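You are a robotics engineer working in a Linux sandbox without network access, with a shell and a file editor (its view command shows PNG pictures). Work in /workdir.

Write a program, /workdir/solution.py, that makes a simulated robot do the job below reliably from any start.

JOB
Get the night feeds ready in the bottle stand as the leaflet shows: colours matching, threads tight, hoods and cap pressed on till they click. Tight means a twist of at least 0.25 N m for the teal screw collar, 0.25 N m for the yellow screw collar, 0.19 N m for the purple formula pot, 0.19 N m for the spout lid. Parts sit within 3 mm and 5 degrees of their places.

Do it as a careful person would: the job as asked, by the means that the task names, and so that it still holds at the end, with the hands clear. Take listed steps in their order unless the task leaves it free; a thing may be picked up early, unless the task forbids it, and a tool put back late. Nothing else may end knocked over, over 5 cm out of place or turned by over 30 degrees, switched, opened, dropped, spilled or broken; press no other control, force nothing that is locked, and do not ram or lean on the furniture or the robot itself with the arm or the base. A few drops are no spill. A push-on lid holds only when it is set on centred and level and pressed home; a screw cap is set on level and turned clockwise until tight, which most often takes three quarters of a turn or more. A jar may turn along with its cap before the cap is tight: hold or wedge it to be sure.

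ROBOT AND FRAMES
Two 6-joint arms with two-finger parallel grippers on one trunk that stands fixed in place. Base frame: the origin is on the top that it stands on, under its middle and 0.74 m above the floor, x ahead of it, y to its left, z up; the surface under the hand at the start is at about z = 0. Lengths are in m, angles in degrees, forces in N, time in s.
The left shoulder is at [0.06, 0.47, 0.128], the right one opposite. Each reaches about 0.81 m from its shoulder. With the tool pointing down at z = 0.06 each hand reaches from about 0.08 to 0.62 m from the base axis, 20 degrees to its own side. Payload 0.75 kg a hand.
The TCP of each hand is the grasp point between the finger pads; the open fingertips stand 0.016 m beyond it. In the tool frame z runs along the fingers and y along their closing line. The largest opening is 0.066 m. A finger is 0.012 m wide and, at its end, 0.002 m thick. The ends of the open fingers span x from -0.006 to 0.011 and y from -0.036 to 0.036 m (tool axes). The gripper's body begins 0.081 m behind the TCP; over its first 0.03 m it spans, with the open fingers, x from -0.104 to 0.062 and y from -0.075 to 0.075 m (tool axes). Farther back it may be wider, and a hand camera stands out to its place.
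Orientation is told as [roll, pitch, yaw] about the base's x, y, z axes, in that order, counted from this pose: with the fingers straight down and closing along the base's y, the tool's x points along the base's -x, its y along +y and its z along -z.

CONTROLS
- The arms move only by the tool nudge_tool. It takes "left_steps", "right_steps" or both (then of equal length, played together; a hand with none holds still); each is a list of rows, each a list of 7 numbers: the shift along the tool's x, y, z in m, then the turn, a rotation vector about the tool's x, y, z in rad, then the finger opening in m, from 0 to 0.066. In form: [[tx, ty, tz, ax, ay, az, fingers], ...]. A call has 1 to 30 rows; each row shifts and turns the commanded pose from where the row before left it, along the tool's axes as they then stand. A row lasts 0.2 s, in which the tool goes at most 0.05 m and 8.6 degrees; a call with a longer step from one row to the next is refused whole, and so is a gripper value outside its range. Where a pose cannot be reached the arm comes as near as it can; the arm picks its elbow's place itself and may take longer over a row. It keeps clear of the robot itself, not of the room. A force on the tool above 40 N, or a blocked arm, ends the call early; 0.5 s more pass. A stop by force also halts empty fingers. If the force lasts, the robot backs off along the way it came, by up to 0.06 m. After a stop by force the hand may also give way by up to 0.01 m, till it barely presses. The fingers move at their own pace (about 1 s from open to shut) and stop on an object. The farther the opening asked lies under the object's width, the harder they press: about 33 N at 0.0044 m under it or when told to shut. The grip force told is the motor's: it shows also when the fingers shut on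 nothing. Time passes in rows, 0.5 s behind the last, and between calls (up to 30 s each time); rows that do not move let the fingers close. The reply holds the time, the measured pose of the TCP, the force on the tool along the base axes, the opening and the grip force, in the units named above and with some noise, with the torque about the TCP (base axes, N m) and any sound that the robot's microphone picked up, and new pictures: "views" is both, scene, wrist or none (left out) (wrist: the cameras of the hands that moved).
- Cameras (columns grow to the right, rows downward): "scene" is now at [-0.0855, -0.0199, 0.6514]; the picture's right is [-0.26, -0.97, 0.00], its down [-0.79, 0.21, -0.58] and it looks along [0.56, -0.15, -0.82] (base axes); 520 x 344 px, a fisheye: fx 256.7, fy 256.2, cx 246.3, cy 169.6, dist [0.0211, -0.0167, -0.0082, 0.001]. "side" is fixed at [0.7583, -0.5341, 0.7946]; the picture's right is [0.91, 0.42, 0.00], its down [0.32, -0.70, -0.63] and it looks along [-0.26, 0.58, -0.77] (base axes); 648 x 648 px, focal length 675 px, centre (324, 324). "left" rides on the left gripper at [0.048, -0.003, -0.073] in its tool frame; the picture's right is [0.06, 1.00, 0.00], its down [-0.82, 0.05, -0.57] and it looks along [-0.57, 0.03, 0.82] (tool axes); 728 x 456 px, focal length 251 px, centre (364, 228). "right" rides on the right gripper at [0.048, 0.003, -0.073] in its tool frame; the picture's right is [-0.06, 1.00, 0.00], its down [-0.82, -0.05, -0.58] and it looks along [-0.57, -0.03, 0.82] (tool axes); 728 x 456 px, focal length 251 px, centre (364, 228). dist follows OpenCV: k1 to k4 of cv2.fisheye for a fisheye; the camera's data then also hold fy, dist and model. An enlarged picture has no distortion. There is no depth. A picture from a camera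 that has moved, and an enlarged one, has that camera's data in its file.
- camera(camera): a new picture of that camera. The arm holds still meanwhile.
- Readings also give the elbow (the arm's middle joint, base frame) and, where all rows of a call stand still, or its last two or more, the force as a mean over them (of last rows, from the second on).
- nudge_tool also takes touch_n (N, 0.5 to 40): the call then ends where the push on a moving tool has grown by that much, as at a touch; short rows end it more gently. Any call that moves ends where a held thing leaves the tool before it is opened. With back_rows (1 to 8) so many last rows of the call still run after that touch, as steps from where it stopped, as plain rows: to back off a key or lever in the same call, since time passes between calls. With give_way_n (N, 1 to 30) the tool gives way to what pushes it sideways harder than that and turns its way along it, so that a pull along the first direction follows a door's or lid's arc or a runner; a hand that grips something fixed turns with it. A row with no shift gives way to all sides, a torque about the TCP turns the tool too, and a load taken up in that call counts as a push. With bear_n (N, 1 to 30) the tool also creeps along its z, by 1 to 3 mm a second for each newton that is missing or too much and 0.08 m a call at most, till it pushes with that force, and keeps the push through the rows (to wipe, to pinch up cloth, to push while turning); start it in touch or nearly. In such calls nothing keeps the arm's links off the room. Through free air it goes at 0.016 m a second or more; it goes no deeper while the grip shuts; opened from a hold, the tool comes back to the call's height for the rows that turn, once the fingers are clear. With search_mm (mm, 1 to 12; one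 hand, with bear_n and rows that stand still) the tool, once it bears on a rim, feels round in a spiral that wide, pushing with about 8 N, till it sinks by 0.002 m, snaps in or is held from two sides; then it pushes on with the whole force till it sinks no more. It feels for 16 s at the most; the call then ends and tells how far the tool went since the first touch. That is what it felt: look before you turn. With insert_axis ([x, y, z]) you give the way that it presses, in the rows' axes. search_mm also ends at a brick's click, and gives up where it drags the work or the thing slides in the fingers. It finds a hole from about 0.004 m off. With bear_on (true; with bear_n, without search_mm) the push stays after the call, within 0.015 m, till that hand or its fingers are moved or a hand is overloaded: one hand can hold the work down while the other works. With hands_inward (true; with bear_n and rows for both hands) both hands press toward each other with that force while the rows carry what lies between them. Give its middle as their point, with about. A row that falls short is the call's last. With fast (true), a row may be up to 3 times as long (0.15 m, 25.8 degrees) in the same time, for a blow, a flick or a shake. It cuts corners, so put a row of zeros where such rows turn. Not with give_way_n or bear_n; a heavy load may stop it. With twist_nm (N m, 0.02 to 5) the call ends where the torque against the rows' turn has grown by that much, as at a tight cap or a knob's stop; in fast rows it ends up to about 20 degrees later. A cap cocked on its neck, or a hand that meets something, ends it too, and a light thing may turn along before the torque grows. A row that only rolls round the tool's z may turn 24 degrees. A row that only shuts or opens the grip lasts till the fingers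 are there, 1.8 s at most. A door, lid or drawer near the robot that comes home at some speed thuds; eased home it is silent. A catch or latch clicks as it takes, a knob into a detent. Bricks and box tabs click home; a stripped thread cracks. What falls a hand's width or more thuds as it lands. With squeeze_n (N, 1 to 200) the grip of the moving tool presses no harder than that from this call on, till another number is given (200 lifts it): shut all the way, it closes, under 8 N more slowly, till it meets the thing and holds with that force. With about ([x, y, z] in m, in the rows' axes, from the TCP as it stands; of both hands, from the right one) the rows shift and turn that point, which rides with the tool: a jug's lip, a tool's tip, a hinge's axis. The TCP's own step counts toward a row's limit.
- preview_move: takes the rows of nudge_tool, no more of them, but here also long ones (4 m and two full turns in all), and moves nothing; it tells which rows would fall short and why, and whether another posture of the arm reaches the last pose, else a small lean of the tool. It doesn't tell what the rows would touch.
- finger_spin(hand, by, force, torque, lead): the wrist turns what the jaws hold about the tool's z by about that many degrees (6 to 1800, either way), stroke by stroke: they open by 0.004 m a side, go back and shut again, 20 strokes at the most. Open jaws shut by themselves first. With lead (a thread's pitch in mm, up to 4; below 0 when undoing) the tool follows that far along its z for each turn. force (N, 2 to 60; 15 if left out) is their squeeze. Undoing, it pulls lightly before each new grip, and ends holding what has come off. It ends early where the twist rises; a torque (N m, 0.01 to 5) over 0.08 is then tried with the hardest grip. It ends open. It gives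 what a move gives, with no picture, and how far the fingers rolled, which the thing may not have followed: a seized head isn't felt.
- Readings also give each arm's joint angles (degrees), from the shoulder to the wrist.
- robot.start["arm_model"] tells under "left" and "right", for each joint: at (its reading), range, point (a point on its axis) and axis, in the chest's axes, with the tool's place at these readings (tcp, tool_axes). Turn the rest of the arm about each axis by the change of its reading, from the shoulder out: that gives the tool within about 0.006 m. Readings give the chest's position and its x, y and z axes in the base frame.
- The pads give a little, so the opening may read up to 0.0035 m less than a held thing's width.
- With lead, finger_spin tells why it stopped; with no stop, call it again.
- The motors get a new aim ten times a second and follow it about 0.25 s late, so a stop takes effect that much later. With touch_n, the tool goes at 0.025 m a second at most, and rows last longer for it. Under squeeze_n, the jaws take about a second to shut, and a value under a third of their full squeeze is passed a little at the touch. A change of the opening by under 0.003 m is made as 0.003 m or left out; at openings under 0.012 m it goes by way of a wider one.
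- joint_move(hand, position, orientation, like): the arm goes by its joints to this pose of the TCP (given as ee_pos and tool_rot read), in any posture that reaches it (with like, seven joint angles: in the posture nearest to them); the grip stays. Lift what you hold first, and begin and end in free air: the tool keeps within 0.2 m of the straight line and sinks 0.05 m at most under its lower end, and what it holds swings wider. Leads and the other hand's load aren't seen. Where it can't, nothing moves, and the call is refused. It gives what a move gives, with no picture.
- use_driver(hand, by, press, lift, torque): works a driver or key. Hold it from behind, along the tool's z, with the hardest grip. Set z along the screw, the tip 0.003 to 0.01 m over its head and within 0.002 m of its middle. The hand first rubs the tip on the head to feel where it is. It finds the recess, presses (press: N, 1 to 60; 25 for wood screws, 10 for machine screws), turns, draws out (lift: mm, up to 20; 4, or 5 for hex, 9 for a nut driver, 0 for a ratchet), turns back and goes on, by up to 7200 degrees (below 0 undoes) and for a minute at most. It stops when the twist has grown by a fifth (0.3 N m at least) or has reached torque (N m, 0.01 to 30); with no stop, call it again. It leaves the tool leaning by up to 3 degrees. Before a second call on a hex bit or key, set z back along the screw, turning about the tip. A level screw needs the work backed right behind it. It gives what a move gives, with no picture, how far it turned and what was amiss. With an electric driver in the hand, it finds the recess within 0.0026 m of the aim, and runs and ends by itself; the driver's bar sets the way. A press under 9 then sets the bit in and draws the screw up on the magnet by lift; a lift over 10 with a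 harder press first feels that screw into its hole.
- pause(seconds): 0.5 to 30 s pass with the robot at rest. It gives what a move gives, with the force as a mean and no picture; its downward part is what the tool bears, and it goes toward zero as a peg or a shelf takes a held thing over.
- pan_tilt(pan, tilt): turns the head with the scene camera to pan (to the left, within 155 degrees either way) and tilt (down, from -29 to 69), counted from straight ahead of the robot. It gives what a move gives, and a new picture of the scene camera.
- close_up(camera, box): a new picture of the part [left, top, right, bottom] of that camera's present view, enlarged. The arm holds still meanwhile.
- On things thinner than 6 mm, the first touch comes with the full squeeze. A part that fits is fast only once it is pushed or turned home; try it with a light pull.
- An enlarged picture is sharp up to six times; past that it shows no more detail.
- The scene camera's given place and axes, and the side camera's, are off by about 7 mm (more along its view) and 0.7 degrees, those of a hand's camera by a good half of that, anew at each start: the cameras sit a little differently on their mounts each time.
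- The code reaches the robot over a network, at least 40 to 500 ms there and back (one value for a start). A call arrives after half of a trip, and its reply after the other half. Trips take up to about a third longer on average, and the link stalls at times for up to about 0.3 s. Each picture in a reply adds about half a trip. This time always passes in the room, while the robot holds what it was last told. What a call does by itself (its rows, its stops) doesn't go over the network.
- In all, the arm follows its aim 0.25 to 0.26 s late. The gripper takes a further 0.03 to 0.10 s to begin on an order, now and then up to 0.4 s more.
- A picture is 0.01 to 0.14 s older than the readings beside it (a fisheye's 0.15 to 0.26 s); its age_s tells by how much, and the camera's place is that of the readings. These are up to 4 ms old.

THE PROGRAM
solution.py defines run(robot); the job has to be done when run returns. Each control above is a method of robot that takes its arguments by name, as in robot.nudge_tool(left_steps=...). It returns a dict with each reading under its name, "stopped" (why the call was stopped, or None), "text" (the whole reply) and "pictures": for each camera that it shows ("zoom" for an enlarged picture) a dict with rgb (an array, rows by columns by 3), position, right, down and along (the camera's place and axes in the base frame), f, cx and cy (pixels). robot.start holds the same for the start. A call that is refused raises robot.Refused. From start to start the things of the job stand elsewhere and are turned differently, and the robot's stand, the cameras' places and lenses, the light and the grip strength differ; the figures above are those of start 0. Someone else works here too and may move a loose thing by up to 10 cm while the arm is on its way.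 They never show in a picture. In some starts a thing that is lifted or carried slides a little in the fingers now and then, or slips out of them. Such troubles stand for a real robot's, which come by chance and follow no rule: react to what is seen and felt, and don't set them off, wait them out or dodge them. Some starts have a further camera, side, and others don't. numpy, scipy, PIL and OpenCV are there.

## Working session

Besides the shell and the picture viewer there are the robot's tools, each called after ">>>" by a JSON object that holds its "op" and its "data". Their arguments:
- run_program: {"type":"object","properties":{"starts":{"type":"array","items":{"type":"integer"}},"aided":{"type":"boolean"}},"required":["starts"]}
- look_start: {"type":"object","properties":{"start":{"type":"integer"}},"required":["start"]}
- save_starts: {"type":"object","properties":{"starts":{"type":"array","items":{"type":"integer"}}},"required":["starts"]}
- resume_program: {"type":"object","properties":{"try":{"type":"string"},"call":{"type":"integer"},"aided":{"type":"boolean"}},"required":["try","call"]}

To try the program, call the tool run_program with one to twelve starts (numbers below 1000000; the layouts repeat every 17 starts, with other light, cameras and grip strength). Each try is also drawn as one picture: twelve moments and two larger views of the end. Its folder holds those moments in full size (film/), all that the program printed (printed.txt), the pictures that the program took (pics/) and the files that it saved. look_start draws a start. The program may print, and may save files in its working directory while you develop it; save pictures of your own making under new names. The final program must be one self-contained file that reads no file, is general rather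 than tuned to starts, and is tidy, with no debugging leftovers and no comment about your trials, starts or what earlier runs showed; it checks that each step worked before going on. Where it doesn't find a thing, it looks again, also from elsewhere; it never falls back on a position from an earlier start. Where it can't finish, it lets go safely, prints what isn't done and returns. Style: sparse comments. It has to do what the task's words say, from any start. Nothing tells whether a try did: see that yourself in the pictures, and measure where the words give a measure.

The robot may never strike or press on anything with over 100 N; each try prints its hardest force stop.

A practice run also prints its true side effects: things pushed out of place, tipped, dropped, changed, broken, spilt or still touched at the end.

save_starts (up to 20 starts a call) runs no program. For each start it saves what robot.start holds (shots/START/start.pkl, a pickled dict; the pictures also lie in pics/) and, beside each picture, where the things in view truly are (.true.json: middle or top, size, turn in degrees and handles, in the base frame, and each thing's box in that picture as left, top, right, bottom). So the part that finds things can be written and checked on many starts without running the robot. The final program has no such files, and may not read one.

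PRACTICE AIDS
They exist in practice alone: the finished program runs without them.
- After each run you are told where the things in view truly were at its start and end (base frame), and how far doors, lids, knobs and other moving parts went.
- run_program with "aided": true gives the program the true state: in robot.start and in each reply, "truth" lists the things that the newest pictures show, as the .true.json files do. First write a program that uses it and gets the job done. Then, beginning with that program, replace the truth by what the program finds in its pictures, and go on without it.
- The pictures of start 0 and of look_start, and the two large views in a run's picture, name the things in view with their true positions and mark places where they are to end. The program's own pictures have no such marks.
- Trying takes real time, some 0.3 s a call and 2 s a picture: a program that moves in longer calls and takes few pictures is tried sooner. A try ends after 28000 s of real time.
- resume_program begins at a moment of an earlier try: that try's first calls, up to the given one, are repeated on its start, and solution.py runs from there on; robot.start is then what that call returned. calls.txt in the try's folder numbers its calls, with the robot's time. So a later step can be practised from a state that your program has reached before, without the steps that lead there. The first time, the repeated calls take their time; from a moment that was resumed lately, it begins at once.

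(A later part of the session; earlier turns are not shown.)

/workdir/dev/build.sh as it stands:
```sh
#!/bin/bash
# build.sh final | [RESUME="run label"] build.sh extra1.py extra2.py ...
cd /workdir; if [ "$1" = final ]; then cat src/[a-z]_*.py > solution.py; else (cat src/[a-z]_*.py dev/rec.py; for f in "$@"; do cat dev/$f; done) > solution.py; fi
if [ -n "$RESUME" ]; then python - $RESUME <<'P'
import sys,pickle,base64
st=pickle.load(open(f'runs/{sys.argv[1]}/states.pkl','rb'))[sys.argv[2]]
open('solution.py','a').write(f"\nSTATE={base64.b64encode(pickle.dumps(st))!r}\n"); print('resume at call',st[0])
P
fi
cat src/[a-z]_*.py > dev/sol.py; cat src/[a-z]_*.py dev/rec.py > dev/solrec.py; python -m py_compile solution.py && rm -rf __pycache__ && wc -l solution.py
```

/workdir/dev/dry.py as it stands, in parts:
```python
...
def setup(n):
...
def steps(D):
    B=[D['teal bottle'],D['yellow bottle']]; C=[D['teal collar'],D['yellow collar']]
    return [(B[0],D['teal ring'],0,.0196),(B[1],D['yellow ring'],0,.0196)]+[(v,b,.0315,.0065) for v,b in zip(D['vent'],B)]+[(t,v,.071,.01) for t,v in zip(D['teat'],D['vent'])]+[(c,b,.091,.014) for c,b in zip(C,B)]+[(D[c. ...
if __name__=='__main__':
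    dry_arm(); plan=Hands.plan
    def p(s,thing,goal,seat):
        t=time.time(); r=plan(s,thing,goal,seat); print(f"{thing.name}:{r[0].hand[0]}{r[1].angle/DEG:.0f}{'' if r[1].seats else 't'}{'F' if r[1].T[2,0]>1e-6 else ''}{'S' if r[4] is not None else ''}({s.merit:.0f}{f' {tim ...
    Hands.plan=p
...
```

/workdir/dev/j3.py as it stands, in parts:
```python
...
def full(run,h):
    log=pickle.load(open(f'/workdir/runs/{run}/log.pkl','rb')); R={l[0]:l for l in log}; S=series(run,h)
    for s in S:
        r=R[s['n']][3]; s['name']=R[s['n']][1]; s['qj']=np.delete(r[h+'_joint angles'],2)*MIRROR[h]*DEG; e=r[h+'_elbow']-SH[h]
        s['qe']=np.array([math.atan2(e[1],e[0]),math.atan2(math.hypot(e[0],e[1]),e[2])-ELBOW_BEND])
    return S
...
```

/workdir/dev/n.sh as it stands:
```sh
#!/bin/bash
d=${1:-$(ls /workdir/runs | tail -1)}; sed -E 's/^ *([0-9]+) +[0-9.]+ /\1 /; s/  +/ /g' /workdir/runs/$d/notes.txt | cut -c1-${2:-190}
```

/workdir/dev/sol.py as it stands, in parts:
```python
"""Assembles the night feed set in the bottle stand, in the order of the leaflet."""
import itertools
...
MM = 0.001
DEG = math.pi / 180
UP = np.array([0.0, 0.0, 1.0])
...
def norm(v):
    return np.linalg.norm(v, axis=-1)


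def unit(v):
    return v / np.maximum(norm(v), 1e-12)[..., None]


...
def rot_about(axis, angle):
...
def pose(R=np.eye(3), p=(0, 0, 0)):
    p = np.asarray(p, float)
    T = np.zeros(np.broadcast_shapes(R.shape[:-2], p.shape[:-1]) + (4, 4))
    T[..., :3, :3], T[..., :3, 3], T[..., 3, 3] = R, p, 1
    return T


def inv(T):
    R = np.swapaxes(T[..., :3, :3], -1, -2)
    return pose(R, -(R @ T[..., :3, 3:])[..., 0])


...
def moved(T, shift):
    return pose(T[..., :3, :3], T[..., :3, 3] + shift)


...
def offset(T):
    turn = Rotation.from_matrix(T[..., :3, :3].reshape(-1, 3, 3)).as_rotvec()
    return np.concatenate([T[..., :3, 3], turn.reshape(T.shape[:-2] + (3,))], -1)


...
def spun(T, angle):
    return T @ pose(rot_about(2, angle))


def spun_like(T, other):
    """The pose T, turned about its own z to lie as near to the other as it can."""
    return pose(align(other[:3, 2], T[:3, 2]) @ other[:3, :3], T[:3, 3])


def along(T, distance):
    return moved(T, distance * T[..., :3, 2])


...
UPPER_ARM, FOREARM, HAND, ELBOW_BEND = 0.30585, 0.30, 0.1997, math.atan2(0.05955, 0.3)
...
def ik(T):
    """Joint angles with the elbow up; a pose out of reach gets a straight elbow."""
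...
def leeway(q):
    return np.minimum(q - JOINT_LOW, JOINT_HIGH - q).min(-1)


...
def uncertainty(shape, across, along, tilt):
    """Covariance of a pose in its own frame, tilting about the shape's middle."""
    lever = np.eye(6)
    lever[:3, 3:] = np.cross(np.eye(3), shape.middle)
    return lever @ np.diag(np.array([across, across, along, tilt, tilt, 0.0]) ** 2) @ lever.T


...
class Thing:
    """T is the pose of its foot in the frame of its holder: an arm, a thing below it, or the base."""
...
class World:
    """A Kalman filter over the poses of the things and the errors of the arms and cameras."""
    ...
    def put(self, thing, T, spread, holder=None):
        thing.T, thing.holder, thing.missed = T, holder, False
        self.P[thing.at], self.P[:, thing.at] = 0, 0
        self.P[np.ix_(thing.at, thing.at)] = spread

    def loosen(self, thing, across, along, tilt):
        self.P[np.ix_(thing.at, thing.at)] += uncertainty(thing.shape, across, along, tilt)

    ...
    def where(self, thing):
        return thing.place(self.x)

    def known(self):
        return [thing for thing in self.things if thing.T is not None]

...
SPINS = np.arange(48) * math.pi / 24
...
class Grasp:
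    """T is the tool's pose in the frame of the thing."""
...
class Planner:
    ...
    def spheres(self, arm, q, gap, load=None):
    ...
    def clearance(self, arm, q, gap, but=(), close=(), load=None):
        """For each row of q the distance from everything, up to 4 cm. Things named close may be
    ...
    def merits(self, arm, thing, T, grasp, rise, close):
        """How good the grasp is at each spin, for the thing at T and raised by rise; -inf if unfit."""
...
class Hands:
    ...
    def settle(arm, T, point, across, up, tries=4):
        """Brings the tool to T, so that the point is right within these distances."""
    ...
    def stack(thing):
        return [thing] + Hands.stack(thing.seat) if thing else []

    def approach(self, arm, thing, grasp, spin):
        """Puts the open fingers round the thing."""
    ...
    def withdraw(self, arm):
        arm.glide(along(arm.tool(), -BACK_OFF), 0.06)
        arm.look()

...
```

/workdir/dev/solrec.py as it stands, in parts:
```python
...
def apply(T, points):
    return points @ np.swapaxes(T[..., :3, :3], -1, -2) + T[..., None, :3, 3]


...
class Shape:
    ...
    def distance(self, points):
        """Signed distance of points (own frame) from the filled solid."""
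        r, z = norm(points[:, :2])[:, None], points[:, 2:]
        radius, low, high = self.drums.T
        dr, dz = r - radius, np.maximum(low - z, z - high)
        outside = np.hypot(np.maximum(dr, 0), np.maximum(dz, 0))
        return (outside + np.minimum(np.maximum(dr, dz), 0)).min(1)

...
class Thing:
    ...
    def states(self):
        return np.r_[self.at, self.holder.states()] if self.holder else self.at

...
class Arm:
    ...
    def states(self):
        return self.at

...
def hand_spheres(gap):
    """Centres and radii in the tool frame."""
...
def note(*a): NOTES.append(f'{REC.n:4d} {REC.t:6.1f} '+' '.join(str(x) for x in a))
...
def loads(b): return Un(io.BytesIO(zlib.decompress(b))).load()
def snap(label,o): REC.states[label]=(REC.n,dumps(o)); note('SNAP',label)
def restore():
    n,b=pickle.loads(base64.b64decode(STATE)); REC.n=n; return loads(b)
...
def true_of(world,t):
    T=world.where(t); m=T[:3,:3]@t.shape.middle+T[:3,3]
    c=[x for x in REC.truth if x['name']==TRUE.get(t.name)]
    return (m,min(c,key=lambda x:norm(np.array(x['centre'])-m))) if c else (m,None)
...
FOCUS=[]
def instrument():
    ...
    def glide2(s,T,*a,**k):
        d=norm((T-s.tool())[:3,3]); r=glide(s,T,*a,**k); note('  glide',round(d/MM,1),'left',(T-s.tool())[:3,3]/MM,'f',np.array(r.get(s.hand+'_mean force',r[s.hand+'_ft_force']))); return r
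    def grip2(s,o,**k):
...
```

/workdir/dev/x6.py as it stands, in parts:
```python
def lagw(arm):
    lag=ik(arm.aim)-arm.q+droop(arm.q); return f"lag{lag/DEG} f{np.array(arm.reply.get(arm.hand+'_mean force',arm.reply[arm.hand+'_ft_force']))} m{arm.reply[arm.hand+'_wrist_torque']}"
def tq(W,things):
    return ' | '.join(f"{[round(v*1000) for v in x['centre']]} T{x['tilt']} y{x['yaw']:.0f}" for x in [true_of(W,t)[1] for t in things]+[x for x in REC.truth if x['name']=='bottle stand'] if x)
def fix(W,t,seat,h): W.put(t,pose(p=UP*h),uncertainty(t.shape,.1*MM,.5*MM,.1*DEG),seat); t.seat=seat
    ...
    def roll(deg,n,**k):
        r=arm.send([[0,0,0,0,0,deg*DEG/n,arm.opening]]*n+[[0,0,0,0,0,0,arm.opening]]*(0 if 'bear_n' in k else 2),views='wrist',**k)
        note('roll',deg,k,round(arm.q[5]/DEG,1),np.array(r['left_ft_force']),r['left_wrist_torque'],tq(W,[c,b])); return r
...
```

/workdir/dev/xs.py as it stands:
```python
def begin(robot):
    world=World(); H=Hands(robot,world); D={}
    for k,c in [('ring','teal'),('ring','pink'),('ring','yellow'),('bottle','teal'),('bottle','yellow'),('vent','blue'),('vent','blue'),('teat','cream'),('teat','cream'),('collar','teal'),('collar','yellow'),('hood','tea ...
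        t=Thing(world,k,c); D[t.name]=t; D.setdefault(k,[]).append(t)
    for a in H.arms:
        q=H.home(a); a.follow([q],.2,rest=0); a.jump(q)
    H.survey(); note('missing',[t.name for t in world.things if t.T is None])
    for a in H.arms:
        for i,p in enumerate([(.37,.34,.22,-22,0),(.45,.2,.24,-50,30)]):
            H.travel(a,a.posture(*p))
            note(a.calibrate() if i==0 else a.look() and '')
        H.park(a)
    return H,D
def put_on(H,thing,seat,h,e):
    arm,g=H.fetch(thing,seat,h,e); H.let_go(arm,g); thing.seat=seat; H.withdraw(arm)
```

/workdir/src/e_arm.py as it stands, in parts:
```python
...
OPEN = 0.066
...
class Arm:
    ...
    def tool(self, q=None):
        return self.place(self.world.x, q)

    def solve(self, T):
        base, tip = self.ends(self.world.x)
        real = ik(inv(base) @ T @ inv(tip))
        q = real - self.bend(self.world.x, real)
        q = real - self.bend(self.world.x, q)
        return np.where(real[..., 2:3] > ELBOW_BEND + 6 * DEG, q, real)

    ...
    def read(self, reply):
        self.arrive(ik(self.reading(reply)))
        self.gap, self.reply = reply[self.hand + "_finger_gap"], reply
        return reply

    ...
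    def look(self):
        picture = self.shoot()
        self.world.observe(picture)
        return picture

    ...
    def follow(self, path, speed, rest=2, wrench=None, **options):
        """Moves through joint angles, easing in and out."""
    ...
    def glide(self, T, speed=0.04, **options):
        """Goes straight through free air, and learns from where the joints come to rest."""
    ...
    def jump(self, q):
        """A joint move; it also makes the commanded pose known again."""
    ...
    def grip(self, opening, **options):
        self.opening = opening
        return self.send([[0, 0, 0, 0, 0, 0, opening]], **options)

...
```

```bash
cd /workdir && dev/n.sh 018_start15 220 | grep -v "glide\|trim"
```

```text
273 look collar s0.81/97 t0.4 true[529, -26, 110] err[-7.7 -6.9 1.5] T0 y61 | bottle s0.71/98 t0.5 true[529, -26, 62] err[-7.5 -7.2 1.1] T0 y55 
274 PLAN teal bottle left 40 24
276 look bottle s0.69/74 t0.5 true[529, -26, 62] err[-7.5 -7.0 0.8] T0 y55 | ring UNSEEN s0.00/10 t0.2 [521.3 136.2 22.2] 
278 look bottle s0.75/82 t0.4 true[529, -26, 62] err[-7.5 -7.0 0.7] T0 y55 | ring UNSEEN s0.00/10 t0.2 [521.3 136.2 22.2] 
280 look bottle s0.78/87 t0.3 true[529, -26, 62] err[-7.5 -6.9 0.7] T0 y55 | ring UNSEEN s0.00/10 t0.2 [521.3 136.2 22.2] 
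281 grip 0.0464 {'squeeze_n': 25} 0.0545 22.9
283 look bottle s0.79/86 t1.5 true[529, -26, 97] err[-9.2 -5.8 0.3] T0 y55 | ring UNSEEN s0.00/10 t0.2 [521.3 136.2 22.2] 
285 look bottle s0.81/87 t0.1 true[528, 144, 90] err[-7.2 -6.8 0.3] T1 y86 | ring UNSEEN s0.00/0 t0.2 [521.3 136.2 22.2] 
288 look bottle s0.81/87 t0.5 true[529, 144, 88] err[-7.7 -7.1 0.2] T2 y86 | ring UNSEEN s0.00/0 t0.2 [521.3 136.2 22.2] 
290 look bottle s0.80/86 t0.1 true[528, 143, 62] err[-6.2 -7.2 0.1] T0 y86 | ring UNSEEN s0.79/12 t0.2 [521.4 136.2 22.2] 
291 grip 0.066 {} 0.0657 0.0
293 look bottle s0.62/86 t0.4 true[529, 143, 62] err[-6.9 -6.8 0.3] T0 y86 | ring s0.81/18 t0.2 [521.3 136.2 22.2] 
293 0 -inf
293 5 11.390371585432765
295 look bottle UNSEEN s0.00/72 t0.5 true[529, 143, 62] err[-6.8 -6.8 0.3] T0 y86 | ring s0.81/68 t0.3 [521.4 136.2 22.1] MISSED teal bottle
297 look bottle UNSEEN s0.54/43 t0.5 true[529, 143, 62] err[-6.9 -6.8 0.3] T0 y86 | ring s0.81/77 t0.3 [521.4 136.2 22.1] MISSED teal bottle
300 look bottle UNSEEN s0.57/54 t0.5 true[529, 143, 62] err[-6.9 -6.8 0.3] T0 y86 | ring s0.80/84 t0.3 [521.4 136.3 22.1] MISSED teal bottle
302 SNAP v
302 [-32.2 43.6 43.2 -7.4 86.6 3.3]
303 roll -60 {} -57.1 [-5.3 3.5 -3.1] [-0.11, -0.04, -0.11] [529, 143, 110] T0 y92 | [529, 143, 62] T0 y86 | [528, 58, 18] T0 y90
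304 roll 20 {} -37.5 [4.6 -2.8 -1.5] [-0.13, 0.02, 0.15] [529, 143, 110] T0 y92 | [529, 143, 62] T0 y86 | [528, 58, 18] T0 y90
305 grip 0.0464 {'squeeze_n': 33} 0.0551 24.6
306 roll 25 {} -12.6 [3.7 -3.1 -1.2] [-0.07, -0.01, 0.11] [528, 141, 112] T2 y66 | [529, 143, 64] T2 y61 | [528, 58, 18] T0 y90
307 roll 25 {} 12.1 [9.8 -8.1 2.0] [-0.14, 0.32, 0.09] [526, 138, 115] T4 y41 | [528, 141, 66] T4 y36 | [529, 59, 18] T0 y90
308 roll 25 {'bear_n': 5} 37.1 [8.3 -8.4 8.7] [0.02, 0.57, 0.14] [528, 134, 112] T6 y16 | [530, 139, 64] T6 y29 | [530, 59, 18] T0 y90
309 roll 25 {'bear_n': 5} 62.3 [7.1 -5.7 11.2] [0.22, 0.73, 0.11] [528, 135, 112] T6 y-9 | [531, 139, 64] T6 y28 | [531, 59, 18] T0 y89
310 roll 25 {'bear_n': 10} 87.1 [4.6 -2.7 14.4] [0.45, 0.58, 0.13] [535, 141, 110] T1 y-35 | [535, 142, 62] T1 y28 | [531, 58, 18] T0 y89
311 roll 25 {'bear_n': 10} 112.5 [3.2 -1.1 15.6] [0.58, 0.37, 0.13] [537, 141, 110] T2 y-61 | [536, 142, 63] T2 y29 | [532, 58, 18] T0 y89
312 roll 25 {'bear_n': 20} 137.0 [-0.1 0.8 19.3] [0.3, 0.1, 0.24] [543, 134, 112] T8 y-86 | [539, 139, 65] T8 y27 | [532, 58, 18] T0 y89
313 roll 25 {'bear_n': 20} 162.2 [-5.5 4.0 22.2] [0.76, 0.03, 0.35] [552, 136, 112] T12 y-101 | [543, 140, 66] T12 y14 | [533, 58, 19] T2 y88
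313 SNAP w
```

```bash
cd /workdir && cat > dev/xt.py <<'E'
def tq(W,things):
    return ' | '.join(f"{[round(v*1000) for v in x['centre']]} T{x['tilt']} y{x['yaw']:.0f}" for x in [true_of(W,t)[1] for t in things]+[x for x in REC.truth if x['name']=='bottle stand'] if x)
def rel(W,c,b):
    x,y=true_of(W,c)[1],true_of(W,b)[1]
    return f"REL {(x['yaw']-y['yaw']+180)%360-180:.0f}" if x and y else ''
def fix(W,t,seat,h): W.put(t,pose(p=UP*h),uncertainty(t.shape,.1*MM,.5*MM,.1*DEG),seat); t.seat=seat
def wr(arm,axis):
    r=arm.reply; f=np.array(r.get(arm.hand+'_mean force',r[arm.hand+'_ft_force'])); m=np.array(r[arm.hand+'_wrist_torque'])
    return f"f{f} m{m.tolist()} ax{(m+np.cross(arm.tool()[:3,3]-axis,f))[2]:.2f} g{r[arm.hand+'_gripper_force']}"
def swing(arm,start,axis,a,b):
    return arm.solve(moved(pose(rot_about(2,np.linspace(a,b,2+int(abs(b-a)/(3*DEG))))),axis)@moved(start,-axis))[1:]
def turned(arm,start): return offset(arm.tool()@inv(start))[5]
E
cat > dev/x7.py <<'E'
def main(robot):
    H,D,arm,g=restore(); W=H.world; c=D['teal collar']; b=D['teal bottle']; FOCUS[:]=[c,b]
    axis=W.where(c)[:3,3]; home=arm.tool()
    def stroke(F,deg,tw,speed=.06,pic=True):
        start=moved(pose(rot_about(2,deg/2*DEG)),axis)@moved(home,-axis)
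        arm.follow(swing(arm,home,axis,turned(arm,home),deg/2*DEG),.1); H.settle(arm,start,arm.tool()[:3,3],1.2*MM,1.5*MM,2)
        arm.grip(0.0,squeeze_n=200); w=np.r_[0,0,-F,0,0,0]; start=arm.tool()
        arm.follow([arm.q],.03,wrench=w); p=wr(arm,axis)
        r=arm.follow(swing(arm,start,axis,0,-deg*DEG),speed,wrench=w,twist_nm=tw,**({'views':'wrist'} if pic else {}))
        note(f'F{F} tw{tw} turn {turned(arm,start)/DEG:.0f}',p,'->',wr(arm,axis),'off',(arm.tool()-start)[:3,3]/MM,*([tq(W,[c,b]),rel(W,c,b)] if pic else []))
        arm.follow([arm.q],.03); arm.grip(OPEN)
    stroke(8,55,.4); stroke(8,50,.4); snap('a',(H,D,arm,g))
    for F in (10,16,22,28):
        for tw in (.15,.25,.4): stroke(F,16,tw,.02)
    snap('b',(H,D,arm,g))
E
RESUME="018_start15 v" dev/build.sh xs.py xt.py x7.py
```

```text
resume at call 302
1522 solution.py
```

>>> {"op": "resume_program", "data": {"try": "018_start15", "call": 302, "aided": true}}

```text
start 15: the program ran to its end; ended at 777 s after 97 calls; force stops 0; side effects: feed teal collar is still touched; picture: runs/019_start15/film.png
truly, at the start (base frame, m): bottle stand middle [0.529, 0.058, 0.018], turned 90.0 degrees; teal feeding bottle middle [0.432, -0.312, 0.054], turned 82.0 degrees; vent tube middle [0.598, -0.254, 0.045], turned -8.0 degrees; silicone teat middle [0.52, -0.243, 0.024], turned -8.0 degrees; yellow feeding bottle middle [0.443, -0.232, 0.054], turned 122.0 degrees; vent tube middle [0.609, -0.174, 0.045], turned -8.0 degrees; silicone teat middle [0.469, -0.144, 0.024], turned -69.0 degrees; pink formula pot middle [0.548, -0.328, 0.025], turned 82.0 degrees; teal screw collar middle [0.604, 0.264, 0.014], turned 3.0 degrees; teal bottle hood middle [0.448, 0.256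, 0.031], turned 3.0 degrees; yellow screw collar middle [0.6, 0.344, 0.014], turned 3.0 degrees; yellow bottle hood middle [0.444, 0.336, 0.031], turned 3.0 degrees; purple formula pot middle [0.448, 0.416, 0.029], turned 93.0 degrees; spout lid middle [0.557, 0.422, 0.023], turned 93.0 degrees; spout cap middle [0.524, 0.3, 0.012], turned 3.0 degrees; night feed leaflet middle [0.182, -0.045, 0.133], turned 96.0 degrees
truly, at the end (base frame, m): bottle stand middle [0.524, 0.062, 0.018], turned 89.0 degrees; teal feeding bottle middle [0.525, 0.145, 0.063], turned -72.0 degrees; vent tube middle [0.598, -0.254, 0.045], turned -8.0 degrees; silicone teat middle [0.52, -0.243, 0.024], turned -8.0 degrees; yellow feeding bottle middle [0.443, -0.232, 0.054], turned 122.0 degrees; silicone teat middle [0.524, 0.142, 0.135], turned 163.0 degrees; pink formula pot middle [0.548, -0.328, 0.025], turned 82.0 degrees; teal screw collar middle [0.524, 0.143, 0.11], turned 166.0 degrees; teal bottle hood middle [0.448, 0.256, 0.031], turned 3.0 degrees; yellow screw collar middle [0.6, 0.344, 0.014], turned 3.0 degrees; yellow bottle hood middle [0.444, 0.336, 0.031], turned 3.0 degrees; purple formula pot middle [0.448, 0.416, 0.029], turned 93.0 degrees; spout lid middle [0.557, 0.422, 0.023], turned 93.0 degrees; spout cap middle [0.524, 0.3, 0.012], turned 3.0 degrees; silicone mat middle [0.528, 0.058, 0.002], turned 90.0 degrees; bottle drying tray middle [0.522, 0.34, 0.006], turned 93.0 degrees
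```

```bash
cd /workdir && dev/n.sh 019_start15 260 | grep -v "glide\|trim\| grip"
```

```text
306 F8 tw0.4 turn -55 f[-7.5 4.6 6.5] m[-0.2, -0.12, 0.05] ax0.05 g28.4 -> f[-11.0 4.8 5.3] m[-0.06, -0.06, 0.2] ax0.18 g28.1 off [-1.8 -1.1 -0.5] [528, 143, 110] T0 y37 | [529, 143, 62] T0 y84 | [528, 58, 18] T0 y90 REL -47
312 F8 tw0.4 turn -50 f[-5.7 3.5 6.8] m[-0.15, 0.16, 0.08] ax0.07 g28.3 -> f[-8.6 2.9 6.8] m[0.07, 0.09, 0.11] ax0.10 g27.4 off [-2.2 0.5 -1.0] [525, 145, 110] T2 y-14 | [526, 144, 63] T2 y80 | [528, 58, 18] T0 y90 REL -94
314 SNAP a
318 F10 tw0.15 turn -16 f[4.4 -3.2 4.1] m[-0.44, -0.25, 0.01] ax0.02 g29.1 -> f[6.1 -6.2 14.4] m[-0.15, -0.01, 0.13] ax0.14 g28.6 off [-0.6 -0.9 -2.0] [526, 143, 110] T1 y-30 | [527, 144, 62] T1 y77 | [528, 59, 18] T0 y90 REL -107
324 F10 tw0.25 turn -16 f[12.9 -9.2 8.3] m[-0.25, 0.06, 0.05] ax0.09 g28.6 -> f[-9.2 3.0 7.5] m[-0.17, -0.05, 0.15] ax0.13 g28.6 off [-0.6 -1.0 -1.3] [525, 143, 110] T1 y-46 | [526, 143, 62] T1 y65 | [528, 59, 18] T0 y90 REL -111
331 F10 tw0.4 turn -16 f[8.6 -7.4 10.6] m[-0.09, 0.05, 0.12] ax0.11 g28.8 -> f[-6.7 1.8 8.2] m[-0.21, -0.06, 0.14] ax0.13 g29.2 off [-0.2 -2.2 -2.1] [527, 144, 109] T0 y-62 | [527, 144, 62] T0 y50 | [528, 59, 18] T0 y90 REL -112
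338 F16 tw0.15 turn -16 f[10.2 -8.9 12.1] m[-0.35, 0.22, -0.03] ax-0.02 g29.2 -> f[-2.2 -2.1 18.2] m[0.03, -0.04, 0.2] ax0.20 g29.6 off [-1.3 0.2 -1.8] [527, 145, 109] T0 y-78 | [527, 145, 62] T0 y35 | [528, 59, 18] T0 y90 REL -113
346 F16 tw0.25 turn -16 f[3.1 -3.4 13.8] m[-0.35, -0.13, -0.01] ax-0.02 g28.8 -> f[7.4 -8.2 20.9] m[0.06, 0.17, 0.24] ax0.24 g28.6 off [-0.3 -1.0 -2.1] [527, 145, 109] T0 y-94 | [528, 145, 62] T0 y23 | [527, 59, 18] T0 y90 REL -117
354 F16 tw0.4 turn -17 f[8.7 -7.7 12.8] m[-0.24, 0.31, -0.02] ax-0.02 g28.8 -> f[-5.5 0.1 14.6] m[0.14, -0.03, 0.18] ax0.17 g29.7 off [-1.3 -1.6 -2.1] [526, 144, 109] T0 y-110 | [526, 144, 62] T0 y7 | [527, 60, 18] T0 y90 REL -117
361 F22 tw0.15 turn -16 f[9.4 -9.4 18.7] m[0.0, 0.14, 0.11] ax0.10 g29.3 -> f[5.6 -8.3 25.0] m[0.27, 0.03, 0.25] ax0.24 g26.7 off [-1.4 0.5 -3.8] [527, 146, 109] T0 y-121 | [527, 146, 62] T0 y-3 | [527, 60, 18] T0 y90 REL -118
368 F22 tw0.25 turn -17 f[9.3 -7.9 18.0] m[0.04, 0.31, -0.05] ax-0.06 g28.9 -> f[7.0 -8.8 16.1] m[0.15, 0.17, 0.19] ax0.19 g28.9 off [-2.6 2.3 -5.1] [524, 148, 110] T2 y-137 | [525, 147, 63] T2 y-18 | [526, 60, 18] T0 y90 REL -119
376 F22 tw0.4 turn -16 f[7.7 -8.0 19.7] m[-0.23, 0.33, 0.04] ax0.03 g28.7 -> f[9.1 -10.3 27.1] m[0.28, 0.04, 0.25] ax0.24 g28.8 off [-0.9 0.1 -3.0] [526, 147, 109] T0 y-151 | [526, 147, 62] T0 y-31 | [526, 60, 18] T0 y90 REL -120
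382 F28 tw0.15 turn -17 f[9.4 -8.4 20.0] m[0.0, 0.21, -0.01] ax-0.02 g29.2 -> f[-0.2 -5.1 21.4] m[0.13, -0.18, 0.26] ax0.26 g28.7 off [-1.3 1.8 -12.2] [525, 147, 109] T1 y-166 | [525, 146, 62] T1 y-45 | [526, 61, 18] T0 y90 REL -121
389 F28 tw0.25 turn -17 f[7.9 -8.2 23.1] m[0.0, 0.32, -0.15] ax-0.17 g29.2 -> f[3.1 -7.4 26.6] m[0.29, 0.27, 0.13] ax0.13 g28.8 off [-2.3 0.7 -11.3] [525, 147, 109] T0 y-179 | [525, 146, 62] T0 y-58 | [525, 61, 18] T0 y89 REL -121
397 F28 tw0.4 turn -17 f[-0.7 -3.0 20.8] m[0.08, -0.01, 0.01] ax0.01 g28.9 -> f[7.4 -9.7 18.3] m[0.31, 0.05, 0.24] ax0.23 g26.2 off [-2.8 2.3 -8.8] [525, 147, 109] T0 y167 | [525, 147, 62] T0 y-71 | [524, 62, 18] T0 y89 REL -122
399 SNAP b
```

```bash
cd /workdir
dev/build.sh final >/dev/null; cat > dev/pair.py <<'E'
from dry import *
FINE=np.arange(72)*5*DEG
def assemble(world,D,upto):
    S=steps(D); hs={'collar':.088,'top pot':.034,'lid':.042}
    for thing,seat,h,e in S[:upto]:
        world.put(thing,along(world.where(seat),hs.get(thing.kind,h)),np.zeros((6,6))); thing.seat=seat
def feas(H,arm,thing,g,close,back):
    tools=spun(H.world.where(thing),FINE)@g.T
    q=arm.solve(np.stack([tools,along(tools,-.03),along(tools,-.06)][:3 if back else 1])); ok=leeway(q).min(0)>3*DEG
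    room=np.full(72,-1.)
    if ok.any(): room[ok]=H.planner.clearance(arm,q[:,ok].reshape(-1,6),OPEN,but=[thing],close=close).reshape(len(q),-1).min(0)
    return q[0],room
def longest(ok):
    if ok.all(): return 72
    i=np.argmin(ok); x=np.r_[0,np.roll(ok,-i),0].astype(int); d=np.diff(x); 
    return (np.nonzero(d<0)[0]-np.nonzero(d>0)[0]).max(initial=0)
def pairs(H,held,lows,cap,low,margin):
    out=[]; close=H.stack(cap)+[t for t in H.world.known() if t.kind in('vent','teat') and norm((H.world.where(t)-H.world.where(cap))[:2,3])<.01]
    for hold,turn in (H.arms,H.arms[::-1]):
        ts=[]
        for a in range(0,75,5):
            for f in (0,1):
                g=Grasp(low,.055,a*DEG,f,True); q,room=feas(H,turn,cap,g,close,False); ok=room>margin
                if ok.any(): ts.append((a,f,ok,H.planner.spheres(turn,q[ok],OPEN),room))
        alone=max([(longest(t[2])*5-5,t[0],t[1]) for t in ts],default=None); best=(-5,)
        for l in lows:
          for a in range(40,101,10):
            for f in (0,1):
                g=Grasp(l,.054,a*DEG,f,True); q,room=feas(H,hold,held,g,close,True)
                for i in np.nonzero(room>margin)[0][::2]:
                    c,r=H.planner.spheres(hold,q[i][None],OPEN)
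                    for ta,tf,ok,(tc,tr),troom in ts:
                        if ok.sum()*5-5<best[0]: continue
                        d=(cdist(tc.reshape(-1,3),c[0])-r).min(1).reshape(len(tc),-1)-tr; d=d.min(1); k=ok.copy(); k[ok]=d>margin+.005
                        n=longest(k)*5-5
                        if n>=0: best=max(best,(n,round(min(room[i],d.max())/MM),f'hold {hold.hand[0]}{a}{"F"*f} low{l/MM:.0f} az{FINE[i]/DEG:.0f} turn {ta}{"F"*tf} az{(FINE[k]/DEG).round()[[0,-1]]}'))
        out.append(f'{turn.hand[0]} alone {alone} pair {best}')
    return out
if __name__=='__main__':
  for n in map(int,sys.argv[1:]):
    print('==',n)
    for name,upto,held,lows,cap,low in [('teal',7,'teal bottle',(.03,.045),'teal collar',.003),('yellow',8,'yellow bottle',(.03,.045),'yellow collar',.003),('purple',12,'pink base pot',(.022,),'purple top pot',.038),('lid/pink',13,'pink base pot',(.022,),'white lid',.009),('lid/purple',13,'purple top pot',(.012,),'white lid',.009)]:
        world,H,D=setup(n); assemble(world,D,upto); t=time.time()
        print(name,*pairs(H,D[held],lows,D[cap],low,.002),f'{time.time()-t:.0f}s',sep='\n    ')
E
cd dev && python pair.py 15 0
```

```text
== 15
teal
    r alone (np.int64(90), 50, 0) pair (np.int64(45), 3, 'hold l50 low30 az285 turn 50F az[ 60. 105.]')
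    l alone (np.int64(45), 55, 0) pair (np.int64(45), 23, 'hold r70 low45 az90 turn 50 az[270. 315.]')
    1s
yellow
    r alone None pair (-5,)
    l alone (np.int64(170), 25, 0) pair (-5,)
    0s
purple
    r alone None pair (-5,)
    l alone (np.int64(5), 15, 1) pair (-5,)
    0s
lid/pink
    r alone None pair (-5,)
    l alone (np.int64(20), 20, 1) pair (-5,)
    0s
lid/purple
    r alone None pair (-5,)
    l alone (np.int64(20), 20, 1) pair (-5,)
    0s
== 0
teal
    r alone (np.int64(115), 50, 0) pair (np.int64(65), 2, 'hold l50 low30 az280 turn 40 az[ 45. 110.]')
    l alone (np.int64(40), 60, 0) pair (np.int64(40), 22, 'hold r70 low45 az95 turn 60 az[260. 300.]')
    1s
yellow
    r alone None pair (-5,)
    l alone (np.int64(175), 15, 0) pair (-5,)
    0s
purple
    r alone None pair (-5,)
    l alone (np.int64(5), 15, 1) pair (-5,)
    0s
lid/pink
    r alone None pair (-5,)
    l alone (np.int64(15), 20, 1) pair (-5,)
    0s
lid/purple
    r alone None pair (-5,)
    l alone (np.int64(15), 20, 1) pair (-5,)
    0s
```

```bash
cd /workdir && ls shots/15/pics shots/0/pics | head -30; cat > dev/x8.py <<'E'
def main(robot):
    H,D,arm,g=restore(); W=H.world; c=D['teal collar']; b=D['teal bottle']; FOCUS[:]=[c,b]; R=H.arms[1]
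    W.loosen(b,3*MM,0,.5*DEG); W.loosen(D['yellow ring'],3*MM,0,0); W.loosen(D['pink ring'],3*MM,0,0); W.loosen(D['teal ring'],3*MM,0,0); H.withdraw(arm)
    stack=[c,D['vent'][0],D['teat'][0],D['yellow ring']]
    gs=[Grasp(l*MM,.054,a*DEG,0,False) for l in (40,50,58) for a in (70,80,90,100)]
    M=np.array([H.planner.merits(R,b,W.where(b),h,0.0,stack) for h in gs]); note(M.max(1)); i,j=np.unravel_index(M.argmax(),M.shape); h=gs[i]
    H.approach(R,b,h,SPINS[j]); R.grip(0.0,squeeze_n=200); W.loosen(b,2*MM,MM,2*DEG); R.look()
    m=H.planner.merits(arm,c,W.where(c),g,0.0,stack+[b]); note(m.max())
    T=spun_like(W.where(c),arm.tool()@inv(g.T))@g.T; arm.glide(along(T,-.03)); arm.look(); arm.glide(spun_like(W.where(c),arm.tool()@inv(g.T))@g.T); arm.look()
    home=spun_like(W.where(c),arm.tool()@inv(g.T))@g.T; axis=W.where(c)[:3,3]; snap('h',(H,D,arm,g))
    def stroke(deg,tw,speed=.06):
        start=moved(pose(rot_about(2,deg/2*DEG)),axis)@moved(home,-axis)
        arm.follow(swing(arm,home,axis,turned(arm,home),deg/2*DEG),.1); H.settle(arm,start,arm.tool()[:3,3],1.2*MM,1.5*MM,2)
        arm.grip(0.0,squeeze_n=200); start=arm.tool(); p=wr(arm,axis); r0=R.tool()
        r=arm.follow(swing(arm,start,axis,0,-deg*DEG),speed,twist_nm=tw,views='wrist'); R.read(r)
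        note(f'tw{tw} turn {turned(arm,start)/DEG:.0f}',p,'->',wr(arm,axis),'R',wr(R,axis),'off',(arm.tool()-start)[:3,3]/MM,(R.tool()-r0)[:3,3]/MM,tq(W,[c,b]),rel(W,c,b))
        arm.grip(OPEN)
    for tw in (.15,.25,.25,.35,.35,.5,.7,1.0,1.5): stroke(30,tw,.03)
    snap('i',(H,D,arm,g))
E
RESUME="019_start15 b" dev/build.sh xs.py xt.py x8.py
```

```text
shots/0/pics:
000_left.json
000_left.png
000_left.true.json
000_right.json
000_right.png
000_right.true.json
000_scene.json
000_scene.png
000_scene.true.json
000_side.json
000_side.png
000_side.true.json

shots/15/pics:
000_left.json
000_left.png
000_left.true.json
000_right.json
000_right.png
000_right.true.json
000_scene.json
000_scene.png
000_scene.true.json
000_side.json
000_side.png
000_side.true.json
resume at call 399
1526 solution.py
```

>>> {"op": "resume_program", "data": {"try": "019_start15", "call": 399, "aided": true}}

```text
start 15: the program ran to its end; ended at 788 s after 5 calls; force stops 0; side effects: feed teat is still touched; picture: runs/020_start15/film.png
truly, at the start (base frame, m): bottle stand middle [0.529, 0.058, 0.018], turned 90.0 degrees; teal feeding bottle middle [0.432, -0.312, 0.054], turned 82.0 degrees; vent tube middle [0.598, -0.254, 0.045], turned -8.0 degrees; silicone teat middle [0.52, -0.243, 0.024], turned -8.0 degrees; yellow feeding bottle middle [0.443, -0.232, 0.054], turned 122.0 degrees; vent tube middle [0.609, -0.174, 0.045], turned -8.0 degrees; silicone teat middle [0.469, -0.144, 0.024], turned -69.0 degrees; pink formula pot middle [0.548, -0.328, 0.025], turned 82.0 degrees; teal screw collar middle [0.604, 0.264, 0.014], turned 3.0 degrees; teal bottle hood middle [0.448, 0.256, 0.031], turned 3.0 degrees; yellow screw collar middle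 [0.6, 0.344, 0.014], turned 3.0 degrees; yellow bottle hood middle [0.444, 0.336, 0.031], turned 3.0 degrees; purple formula pot middle [0.448, 0.416, 0.029], turned 93.0 degrees; spout lid middle [0.557, 0.422, 0.023], turned 93.0 degrees; spout cap middle [0.524, 0.3, 0.012], turned 3.0 degrees; night feed leaflet middle [0.182, -0.045, 0.133], turned 96.0 degrees
truly, at the end (base frame, m): bottle stand middle [0.524, 0.062, 0.018], turned 89.0 degrees; teal feeding bottle middle [0.524, 0.146, 0.079], turned -77.0 degrees; vent tube middle [0.598, -0.254, 0.045], turned -8.0 degrees; silicone teat middle [0.52, -0.243, 0.024], turned -8.0 degrees; yellow feeding bottle middle [0.443, -0.232, 0.054], turned 122.0 degrees; vent tube middle [0.529, 0.151, 0.101], turned 171.0 degrees; silicone teat middle [0.539, 0.164, 0.147], turned 156.0 degrees; pink formula pot middle [0.548, -0.328, 0.025], turned 82.0 degrees; teal screw collar middle [0.534, 0.158, 0.124], turned 159.0 degrees; teal bottle hood middle [0.448, 0.256, 0.031], turned 3.0 degrees; yellow screw collar middle [0.6, 0.344, 0.014], turned 3.0 degrees; yellow bottle hood middle [0.444, 0.336, 0.031], turned 3.0 degrees; purple formula pot middle [0.448, 0.416, 0.029], turned 93.0 degrees; spout lid middle [0.557, 0.422, 0.023], turned 93.0 degrees; spout cap middle [0.524, 0.3, 0.012], turned 3.0 degrees; silicone mat middle [0.528, 0.058, 0.002], turned 90.0 degrees
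Traceback (most recent call last):
  File "solution.py", line 1476, in run
    try: main(REC)
         ~~~~^^^^^
  File "solution.py", line 1512, in main
    H.approach(R,b,h,SPINS[j]); R.grip(0.0,squeeze_n=200); W.loosen(b,2*MM,MM,2*DEG); R.look()
    ~~~~~~~~~~^^^^^^^^^^^^^^^^
  File "solution.py", line 1278, in approach
    raise Setback(f"the {thing.name} is not where it was")
<run_path>.Setback: the teal bottle is not where it was
```

```bash
cd /workdir && dev/n.sh 020_start15 300 | grep -v "glide\|trim\| grip"
```

```text
401 look collar s0.47/89 t1.8 true[533, 157, 124] err[-2.0 -7.4 -11.7] T19 y160 | bottle UNSEEN s0.55/56 t1.8 true[524, 145, 79] err[6.7 3.2 -15.4] T19 y-76 MISSED teal bottle
401 [-inf -inf -inf -inf -inf -inf -inf -inf -inf -inf -inf -inf]
404 look collar s0.59/76 t5.2 true[534, 158, 124] err[-9.4 -11.9 -1.5] T19 y159 | bottle UNSEEN s0.81/160 t5.2 true[524, 146, 79] err[5.0 -0.6 -5.0] T19 y-77 MISSED teal bottle
404 Traceback (most recent call last):
 File "solution.py", line 1476, in run
 try: main(REC)
 ~~~~^^^^^
 File "solution.py", line 1512, in main
 H.approach(R,b,h,SPINS[j]); R.grip(0.0,squeeze_n=200); W.loosen(b,2*MM,MM,2*DEG); R.look()
 ~~~~~~~~~~^^^^^^^^^^^^^^^^
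 File "solution.py", line 1278, in approach
 raise Setback(f"the {thing.name} is not where it was")
<run_path>.Setback: the teal bottle is not where it was
```

```bash
cd /workdir/dev && python v.py 020_start15 401 404 150,0,600,300; ls ../runs/020_start15/film
```

```text
00_578s.png
01_609s.png
02_609s.png
03_642s.png
04_642s.png
05_676s.png
06_676s.png
07_715s.png
08_715s.png
09_758s.png
10_758s.png
11_788s.png
```

View /workdir/dev/m.png

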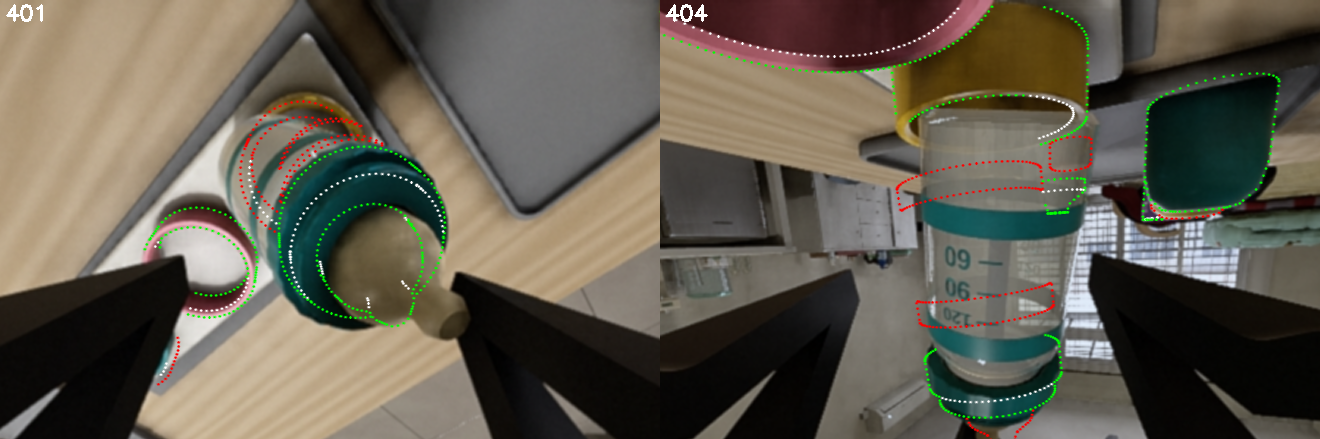

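```bash
cd /workdir && cat > dev/why.py <<'E'
from solrec import *
import solrec as S
def load(run,label):
    n,b=pickle.load(open(f'/workdir/runs/{run}/states.pkl','rb'))[label]; return loads(b)
def why(H,arm,q,gap,but=()):
    c,r=H.planner.spheres(arm,q[None],gap); c=c[0]; x,y,z=c.T
    out={'leaflet':np.max([0.89*(x-0.315+0.51*z),z-0.27,np.abs(y-0.025)-0.285],0)-r,'floor':z-np.where(r<4*MM,0,6*MM)-r}
    for t in H.world.known():
        if t not in but: out[t.name]=t.shape.distance(apply(inv(H.world.where(t)),c))-r
    for o in H.arms:
        if o is not arm:
            a,b=H.planner.spheres(o,o.q[None],o.gap); out['arm']=(cdist(c,a[0])-b).min(1)-r
    k=sorted(out,key=lambda k:out[k].min())[:2]
    return ' '.join(f'{n}:{out[n].min()/MM:.0f}@{out[n].argmin()}' for n in k)
E
cd dev; python - <<'E'
from why import *
H,D,arm,g=load('019_start15','a'); W=H.world; R=H.arms[1]; b=D['teal bottle']
arm.q=H.home(arm); print(len(hand_spheres(.066)))
for a in (70,80,90):
  h=Grasp(.055,.054,a*DEG,0,False); T0=pose(p=W.where(b)[:3,3])
  for az in (15,25,35,45,55,65,75):
    T=spun(T0,az*DEG)@h.T; q=R.solve(T); print(a,az,q/DEG,round(leeway(q)/DEG),why(H,R,q,OPEN,[b]),'|',why(H,R,R.solve(along(T,-.06)),OPEN,[b]))
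E
```

```text
71
70 15 [63.0 77.1 11.2 -62.9 51.8 70.8] -13 leaflet:-101@72 teal collar:5@32 | leaflet:-98@72 teal collar:32@27
70 25 [60.7 77.0 11.2 -56.4 41.2 62.1] -13 leaflet:-91@72 teal collar:3@32 | leaflet:-68@72 teal collar:32@27
70 35 [59.4 64.2 37.6 -69.2 23.4 74.9] 2 leaflet:-60@72 teal collar:16@31 | leaflet:-46@72 teal collar:32@27
70 45 [56.2 60.7 44.5 -63.0 10.3 65.3] -2 leaflet:-42@72 teal collar:16@4 | leaflet:-29@72 teal collar:32@0
70 55 [52.8 60.2 45.6 33.2 5.5 -34.9] -6 leaflet:-29@72 teal collar:15@4 | leaflet:-14@72 teal collar:32@0
70 65 [49.5 62.2 41.5 62.0 17.3 -67.5] 4 leaflet:-20@72 pink ring:13@64 | leaflet:-0@72 teal collar:31@0
70 75 [46.5 68.3 29.3 59.9 31.5 -67.7] -2 leaflet:-19@72 pink ring:11@64 | leaflet:10@72 teal collar:31@0
80 15 [63.7 80.4 11.2 -78.3 49.1 83.2] -14 leaflet:-112@72 teal collar:9@32 | leaflet:-103@72 floor:29@64
80 25 [62.7 71.8 29.3 -91.1 35.4 97.2] -6 leaflet:-88@72 floor:18@64 | leaflet:-74@72 floor:29@64
80 35 [59.7 64.4 44.3 -110.4 23.8 115.6] 2 leaflet:-61@72 floor:18@64 | leaflet:-52@72 floor:29@64
80 45 [56.3 61.4 50.4 -142.2 14.6 144.3] -27 leaflet:-43@72 floor:18@64 | leaflet:-32@72 floor:29@64
80 55 [52.7 60.9 51.4 159.6 12.2 -161.2] -45 leaflet:-29@72 pink ring:10@64 | leaflet:-15@72 floor:29@64
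80 65 [49.2 62.7 47.7 115.3 19.2 -120.4] 0 leaflet:-20@72 pink ring:-4@64 | leaflet:0@72 teal ring:28@64
80 75 [46.0 67.6 37.7 92.4 29.9 -99.8] -2 leaflet:-17@72 pink ring:-8@64 | teal ring:7@64 leaflet:11@72
90 15 [63.9 83.8 11.2 -94.6 49.1 96.6] -18 leaflet:-122@72 floor:1@64 | leaflet:-114@72 floor:0@64
90 25 [62.9 75.0 30.1 -112.3 38.7 116.6] -9 leaflet:-96@72 floor:0@64 | leaflet:-83@72 floor:0@64
90 35 [59.8 67.8 45.0 -134.7 31.7 138.8] -20 leaflet:-68@72 floor:0@64 | leaflet:-58@72 floor:0@64
90 45 [56.4 64.8 51.1 -161.3 27.1 162.9] -46 leaflet:-49@72 floor:0@64 | leaflet:-37@72 floor:0@64
90 55 [52.7 64.3 52.1 168.2 26.1 -169.7] -53 leaflet:-34@72 floor:0@64 | leaflet:-18@72 floor:0@64
90 65 [49.1 66.1 48.4 139.3 29.2 -143.7] -24 leaflet:-24@72 pink ring:-9@64 | leaflet:-3@72 floor:0@64
90 75 [45.8 70.9 38.4 115.3 35.3 -121.2] -5 pink ring:-24@64 leaflet:-22@72 | teal ring:-1@64 floor:0@64
```

```bash
cd /workdir && python - <<'E'
import json,glob
for n in range(17):
    d={}
    for f in glob.glob(f'shots/{n}/pics/*.true.json'):
        for t in json.load(open(f))['things']: d.setdefault(t['name'],t)
    g=lambda k: (d[k]['centre'][:2],d[k]['yaw']) if k in d else None
    print(n,g('night feed leaflet'),g('bottle stand'),g('pink formula pot'),[ (k,v['centre'],v['size']) for k,v in d.items() if k not in ('night feed leaflet','bottle stand','teal feeding bottle','yellow feeding bottle','vent tube','silicone teat','pink formula pot','teal screw collar','teal bottle hood','yellow screw collar','yellow bottle hood','purple formula pot','spout lid','spout cap')][:2] if n in (0,16) else '')
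E
cat > dev/x9.py <<'E'
def main(robot):
    world=World(); H=Hands(robot,world); R=H.arms[1]; L=H.arms[0]
    q=H.home(L); L.follow([q],.2,rest=0); L.jump(q)
    cam=robot.start['pictures']['side']; eye=np.array(cam['position']); C=np.array([cam['right'],cam['down'],cam['along']]).T
    p=np.array([.52,-.36,.30]); s=unit(p-eye)
    z=unit(np.cross(s,[-.2,1,0])); z*=np.sign(z[0]); 
    for a in (0,45,90,135,180):
        y0=np.cross(z,s); M=np.c_[s,y0,z]@rot_about(2,-a*DEG); T=pose(M,p+.07*z); q=ik(moved(T,-R.shoulder)); note(a,q/DEG)
        try: R.jump(q)
        except robot.Refused as e: note(str(e)); continue
        c=(R.tool()[:3,3]-.075*z-eye)@C; u=np.array([cam['cx'],cam['cy']])+cam['f']*c[:2]/c[2]; h=170
        u=np.clip(u,h,648-h); robot.close_up(camera='side',box=[int(v) for v in np.r_[u-h,u+h]])
    R.grip(.02); robot.close_up(camera='side',box=[int(v) for v in np.r_[u-h,u+h]])
E
dev/build.sh x9.py
```

```text
0 ([0.177, 0.04], 87.0) ([0.509, 0.038], 88.0) ([0.57, -0.327], 90.0) []
1 ([0.188, -0.007], 89.0) ([0.508, 0.05], 90.0) ([0.567, -0.31], 90.0) 
2 ([0.173, -0.006], 91.0) ([0.508, 0.05], 90.0) ([0.567, -0.31], 90.0) 
3 ([0.18, 0.047], 84.0) ([0.509, 0.051], 92.0) ([0.567, -0.31], 90.0) 
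4 ([0.188, 0.053], 87.0) ([0.533, 0.042], 87.0) ([0.562, -0.329], 102.0) 
5 ([0.182, 0.044], 96.0) ([0.533, 0.04], 97.0) ([0.551, -0.328], 94.0) 
6 ([0.171, -0.027], 91.0) ([0.515, 0.041], 96.0) ([0.559, -0.341], 90.0) 
7 ([0.189, 0.006], 100.0) ([0.508, 0.05], 90.0) ([0.525, -0.33], 79.0) 
8 None ([0.516, 0.048], 89.0) ([0.567, -0.31], 90.0) 
9 ([0.189, 0.047], 96.0) ([0.513, 0.054], 83.0) ([0.572, -0.326], 89.0) 
10 ([0.179, 0.028], 89.0) ([0.508, 0.05], 90.0) ([0.574, -0.342], 91.0) 
11 None ([0.508, 0.05], 90.0) ([0.567, -0.31], 90.0) 
12 ([0.174, 0.093], 85.0) ([0.508, 0.05], 90.0) ([0.544, -0.316], 93.0) 
13 None ([0.511, 0.052], 87.0) ([0.57, -0.341], 90.0) 
14 ([0.173, -0.039], 88.0) ([0.508, 0.05], 90.0) ([0.567, -0.31], 90.0) 
15 ([0.182, -0.045], 96.0) ([0.529, 0.058], 90.0) ([0.548, -0.328], 82.0) 
16 ([0.186, 0.076], 86.0) ([0.509, 0.102], 87.0) ([0.567, -0.26], 90.0) []
1491 solution.py
```

>>> {"op": "run_program", "data": {"starts": [0]}}

```text
start 0: the program ran to its end; ended at 17 s after 14 calls; force stops 0; side effects: none; picture: runs/021_start0/film.png
truly, at the start (base frame, m): bottle stand middle [0.509, 0.038, 0.018], turned 88.0 degrees; teal feeding bottle middle [0.453, -0.326, 0.054], turned 90.0 degrees; vent tube middle [0.609, -0.247, 0.045], turned 0.0 degrees; silicone teat middle [0.531, -0.247, 0.024], turned 0.0 degrees; yellow feeding bottle middle [0.369, -0.22, 0.05], turned -65.0 degrees; vent tube middle [0.627, -0.145, 0.021], turned 16.0 degrees; silicone teat middle [0.458, -0.191, 0.024], turned -10.0 degrees; pink formula pot middle [0.57, -0.327, 0.025], turned 90.0 degrees; teal screw collar middle [0.606, 0.25, 0.014], turned 0.0 degrees; teal bottle hood middle [0.45, 0.25, 0.031], turned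 0.0 degrees; yellow screw collar middle [0.606, 0.33, 0.014], turned 0.0 degrees; yellow bottle hood middle [0.45, 0.33, 0.031], turned 0.0 degrees; purple formula pot middle [0.458, 0.41, 0.029], turned 90.0 degrees; spout lid middle [0.567, 0.41, 0.023], turned 90.0 degrees; spout cap middle [0.528, 0.29, 0.012], turned 0.0 degrees; night feed leaflet middle [0.177, 0.04, 0.133], turned 87.0 degrees
truly, at the end (base frame, m): bottle stand middle [0.509, 0.038, 0.018], turned 88.0 degrees; teal feeding bottle middle [0.453, -0.326, 0.054], turned 90.0 degrees; vent tube middle [0.609, -0.247, 0.045], turned 0.0 degrees; silicone teat middle [0.531, -0.247, 0.024], turned 0.0 degrees; yellow feeding bottle middle [0.369, -0.22, 0.05], turned -65.0 degrees; vent tube middle [0.627, -0.145, 0.021], turned 16.0 degrees; silicone teat middle [0.458, -0.191, 0.024], turned -10.0 degrees; pink formula pot middle [0.57, -0.327, 0.025], turned 90.0 degrees; teal screw collar middle [0.606, 0.25, 0.014], turned 0.0 degrees; teal bottle hood middle [0.45, 0.25, 0.031], turned 0.0 degrees; yellow screw collar middle [0.606, 0.33, 0.014], turned 0.0 degrees; yellow bottle hood middle [0.45, 0.33, 0.031], turned 0.0 degrees; purple formula pot middle [0.458, 0.41, 0.029], turned 90.0 degrees; spout lid middle [0.567, 0.41, 0.023], turned 90.0 degrees; spout cap middle [0.528, 0.29, 0.012], turned 0.0 degrees; bottle drying tray middle [0.531, -0.247, 0.02], turned 90.0 degrees
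```

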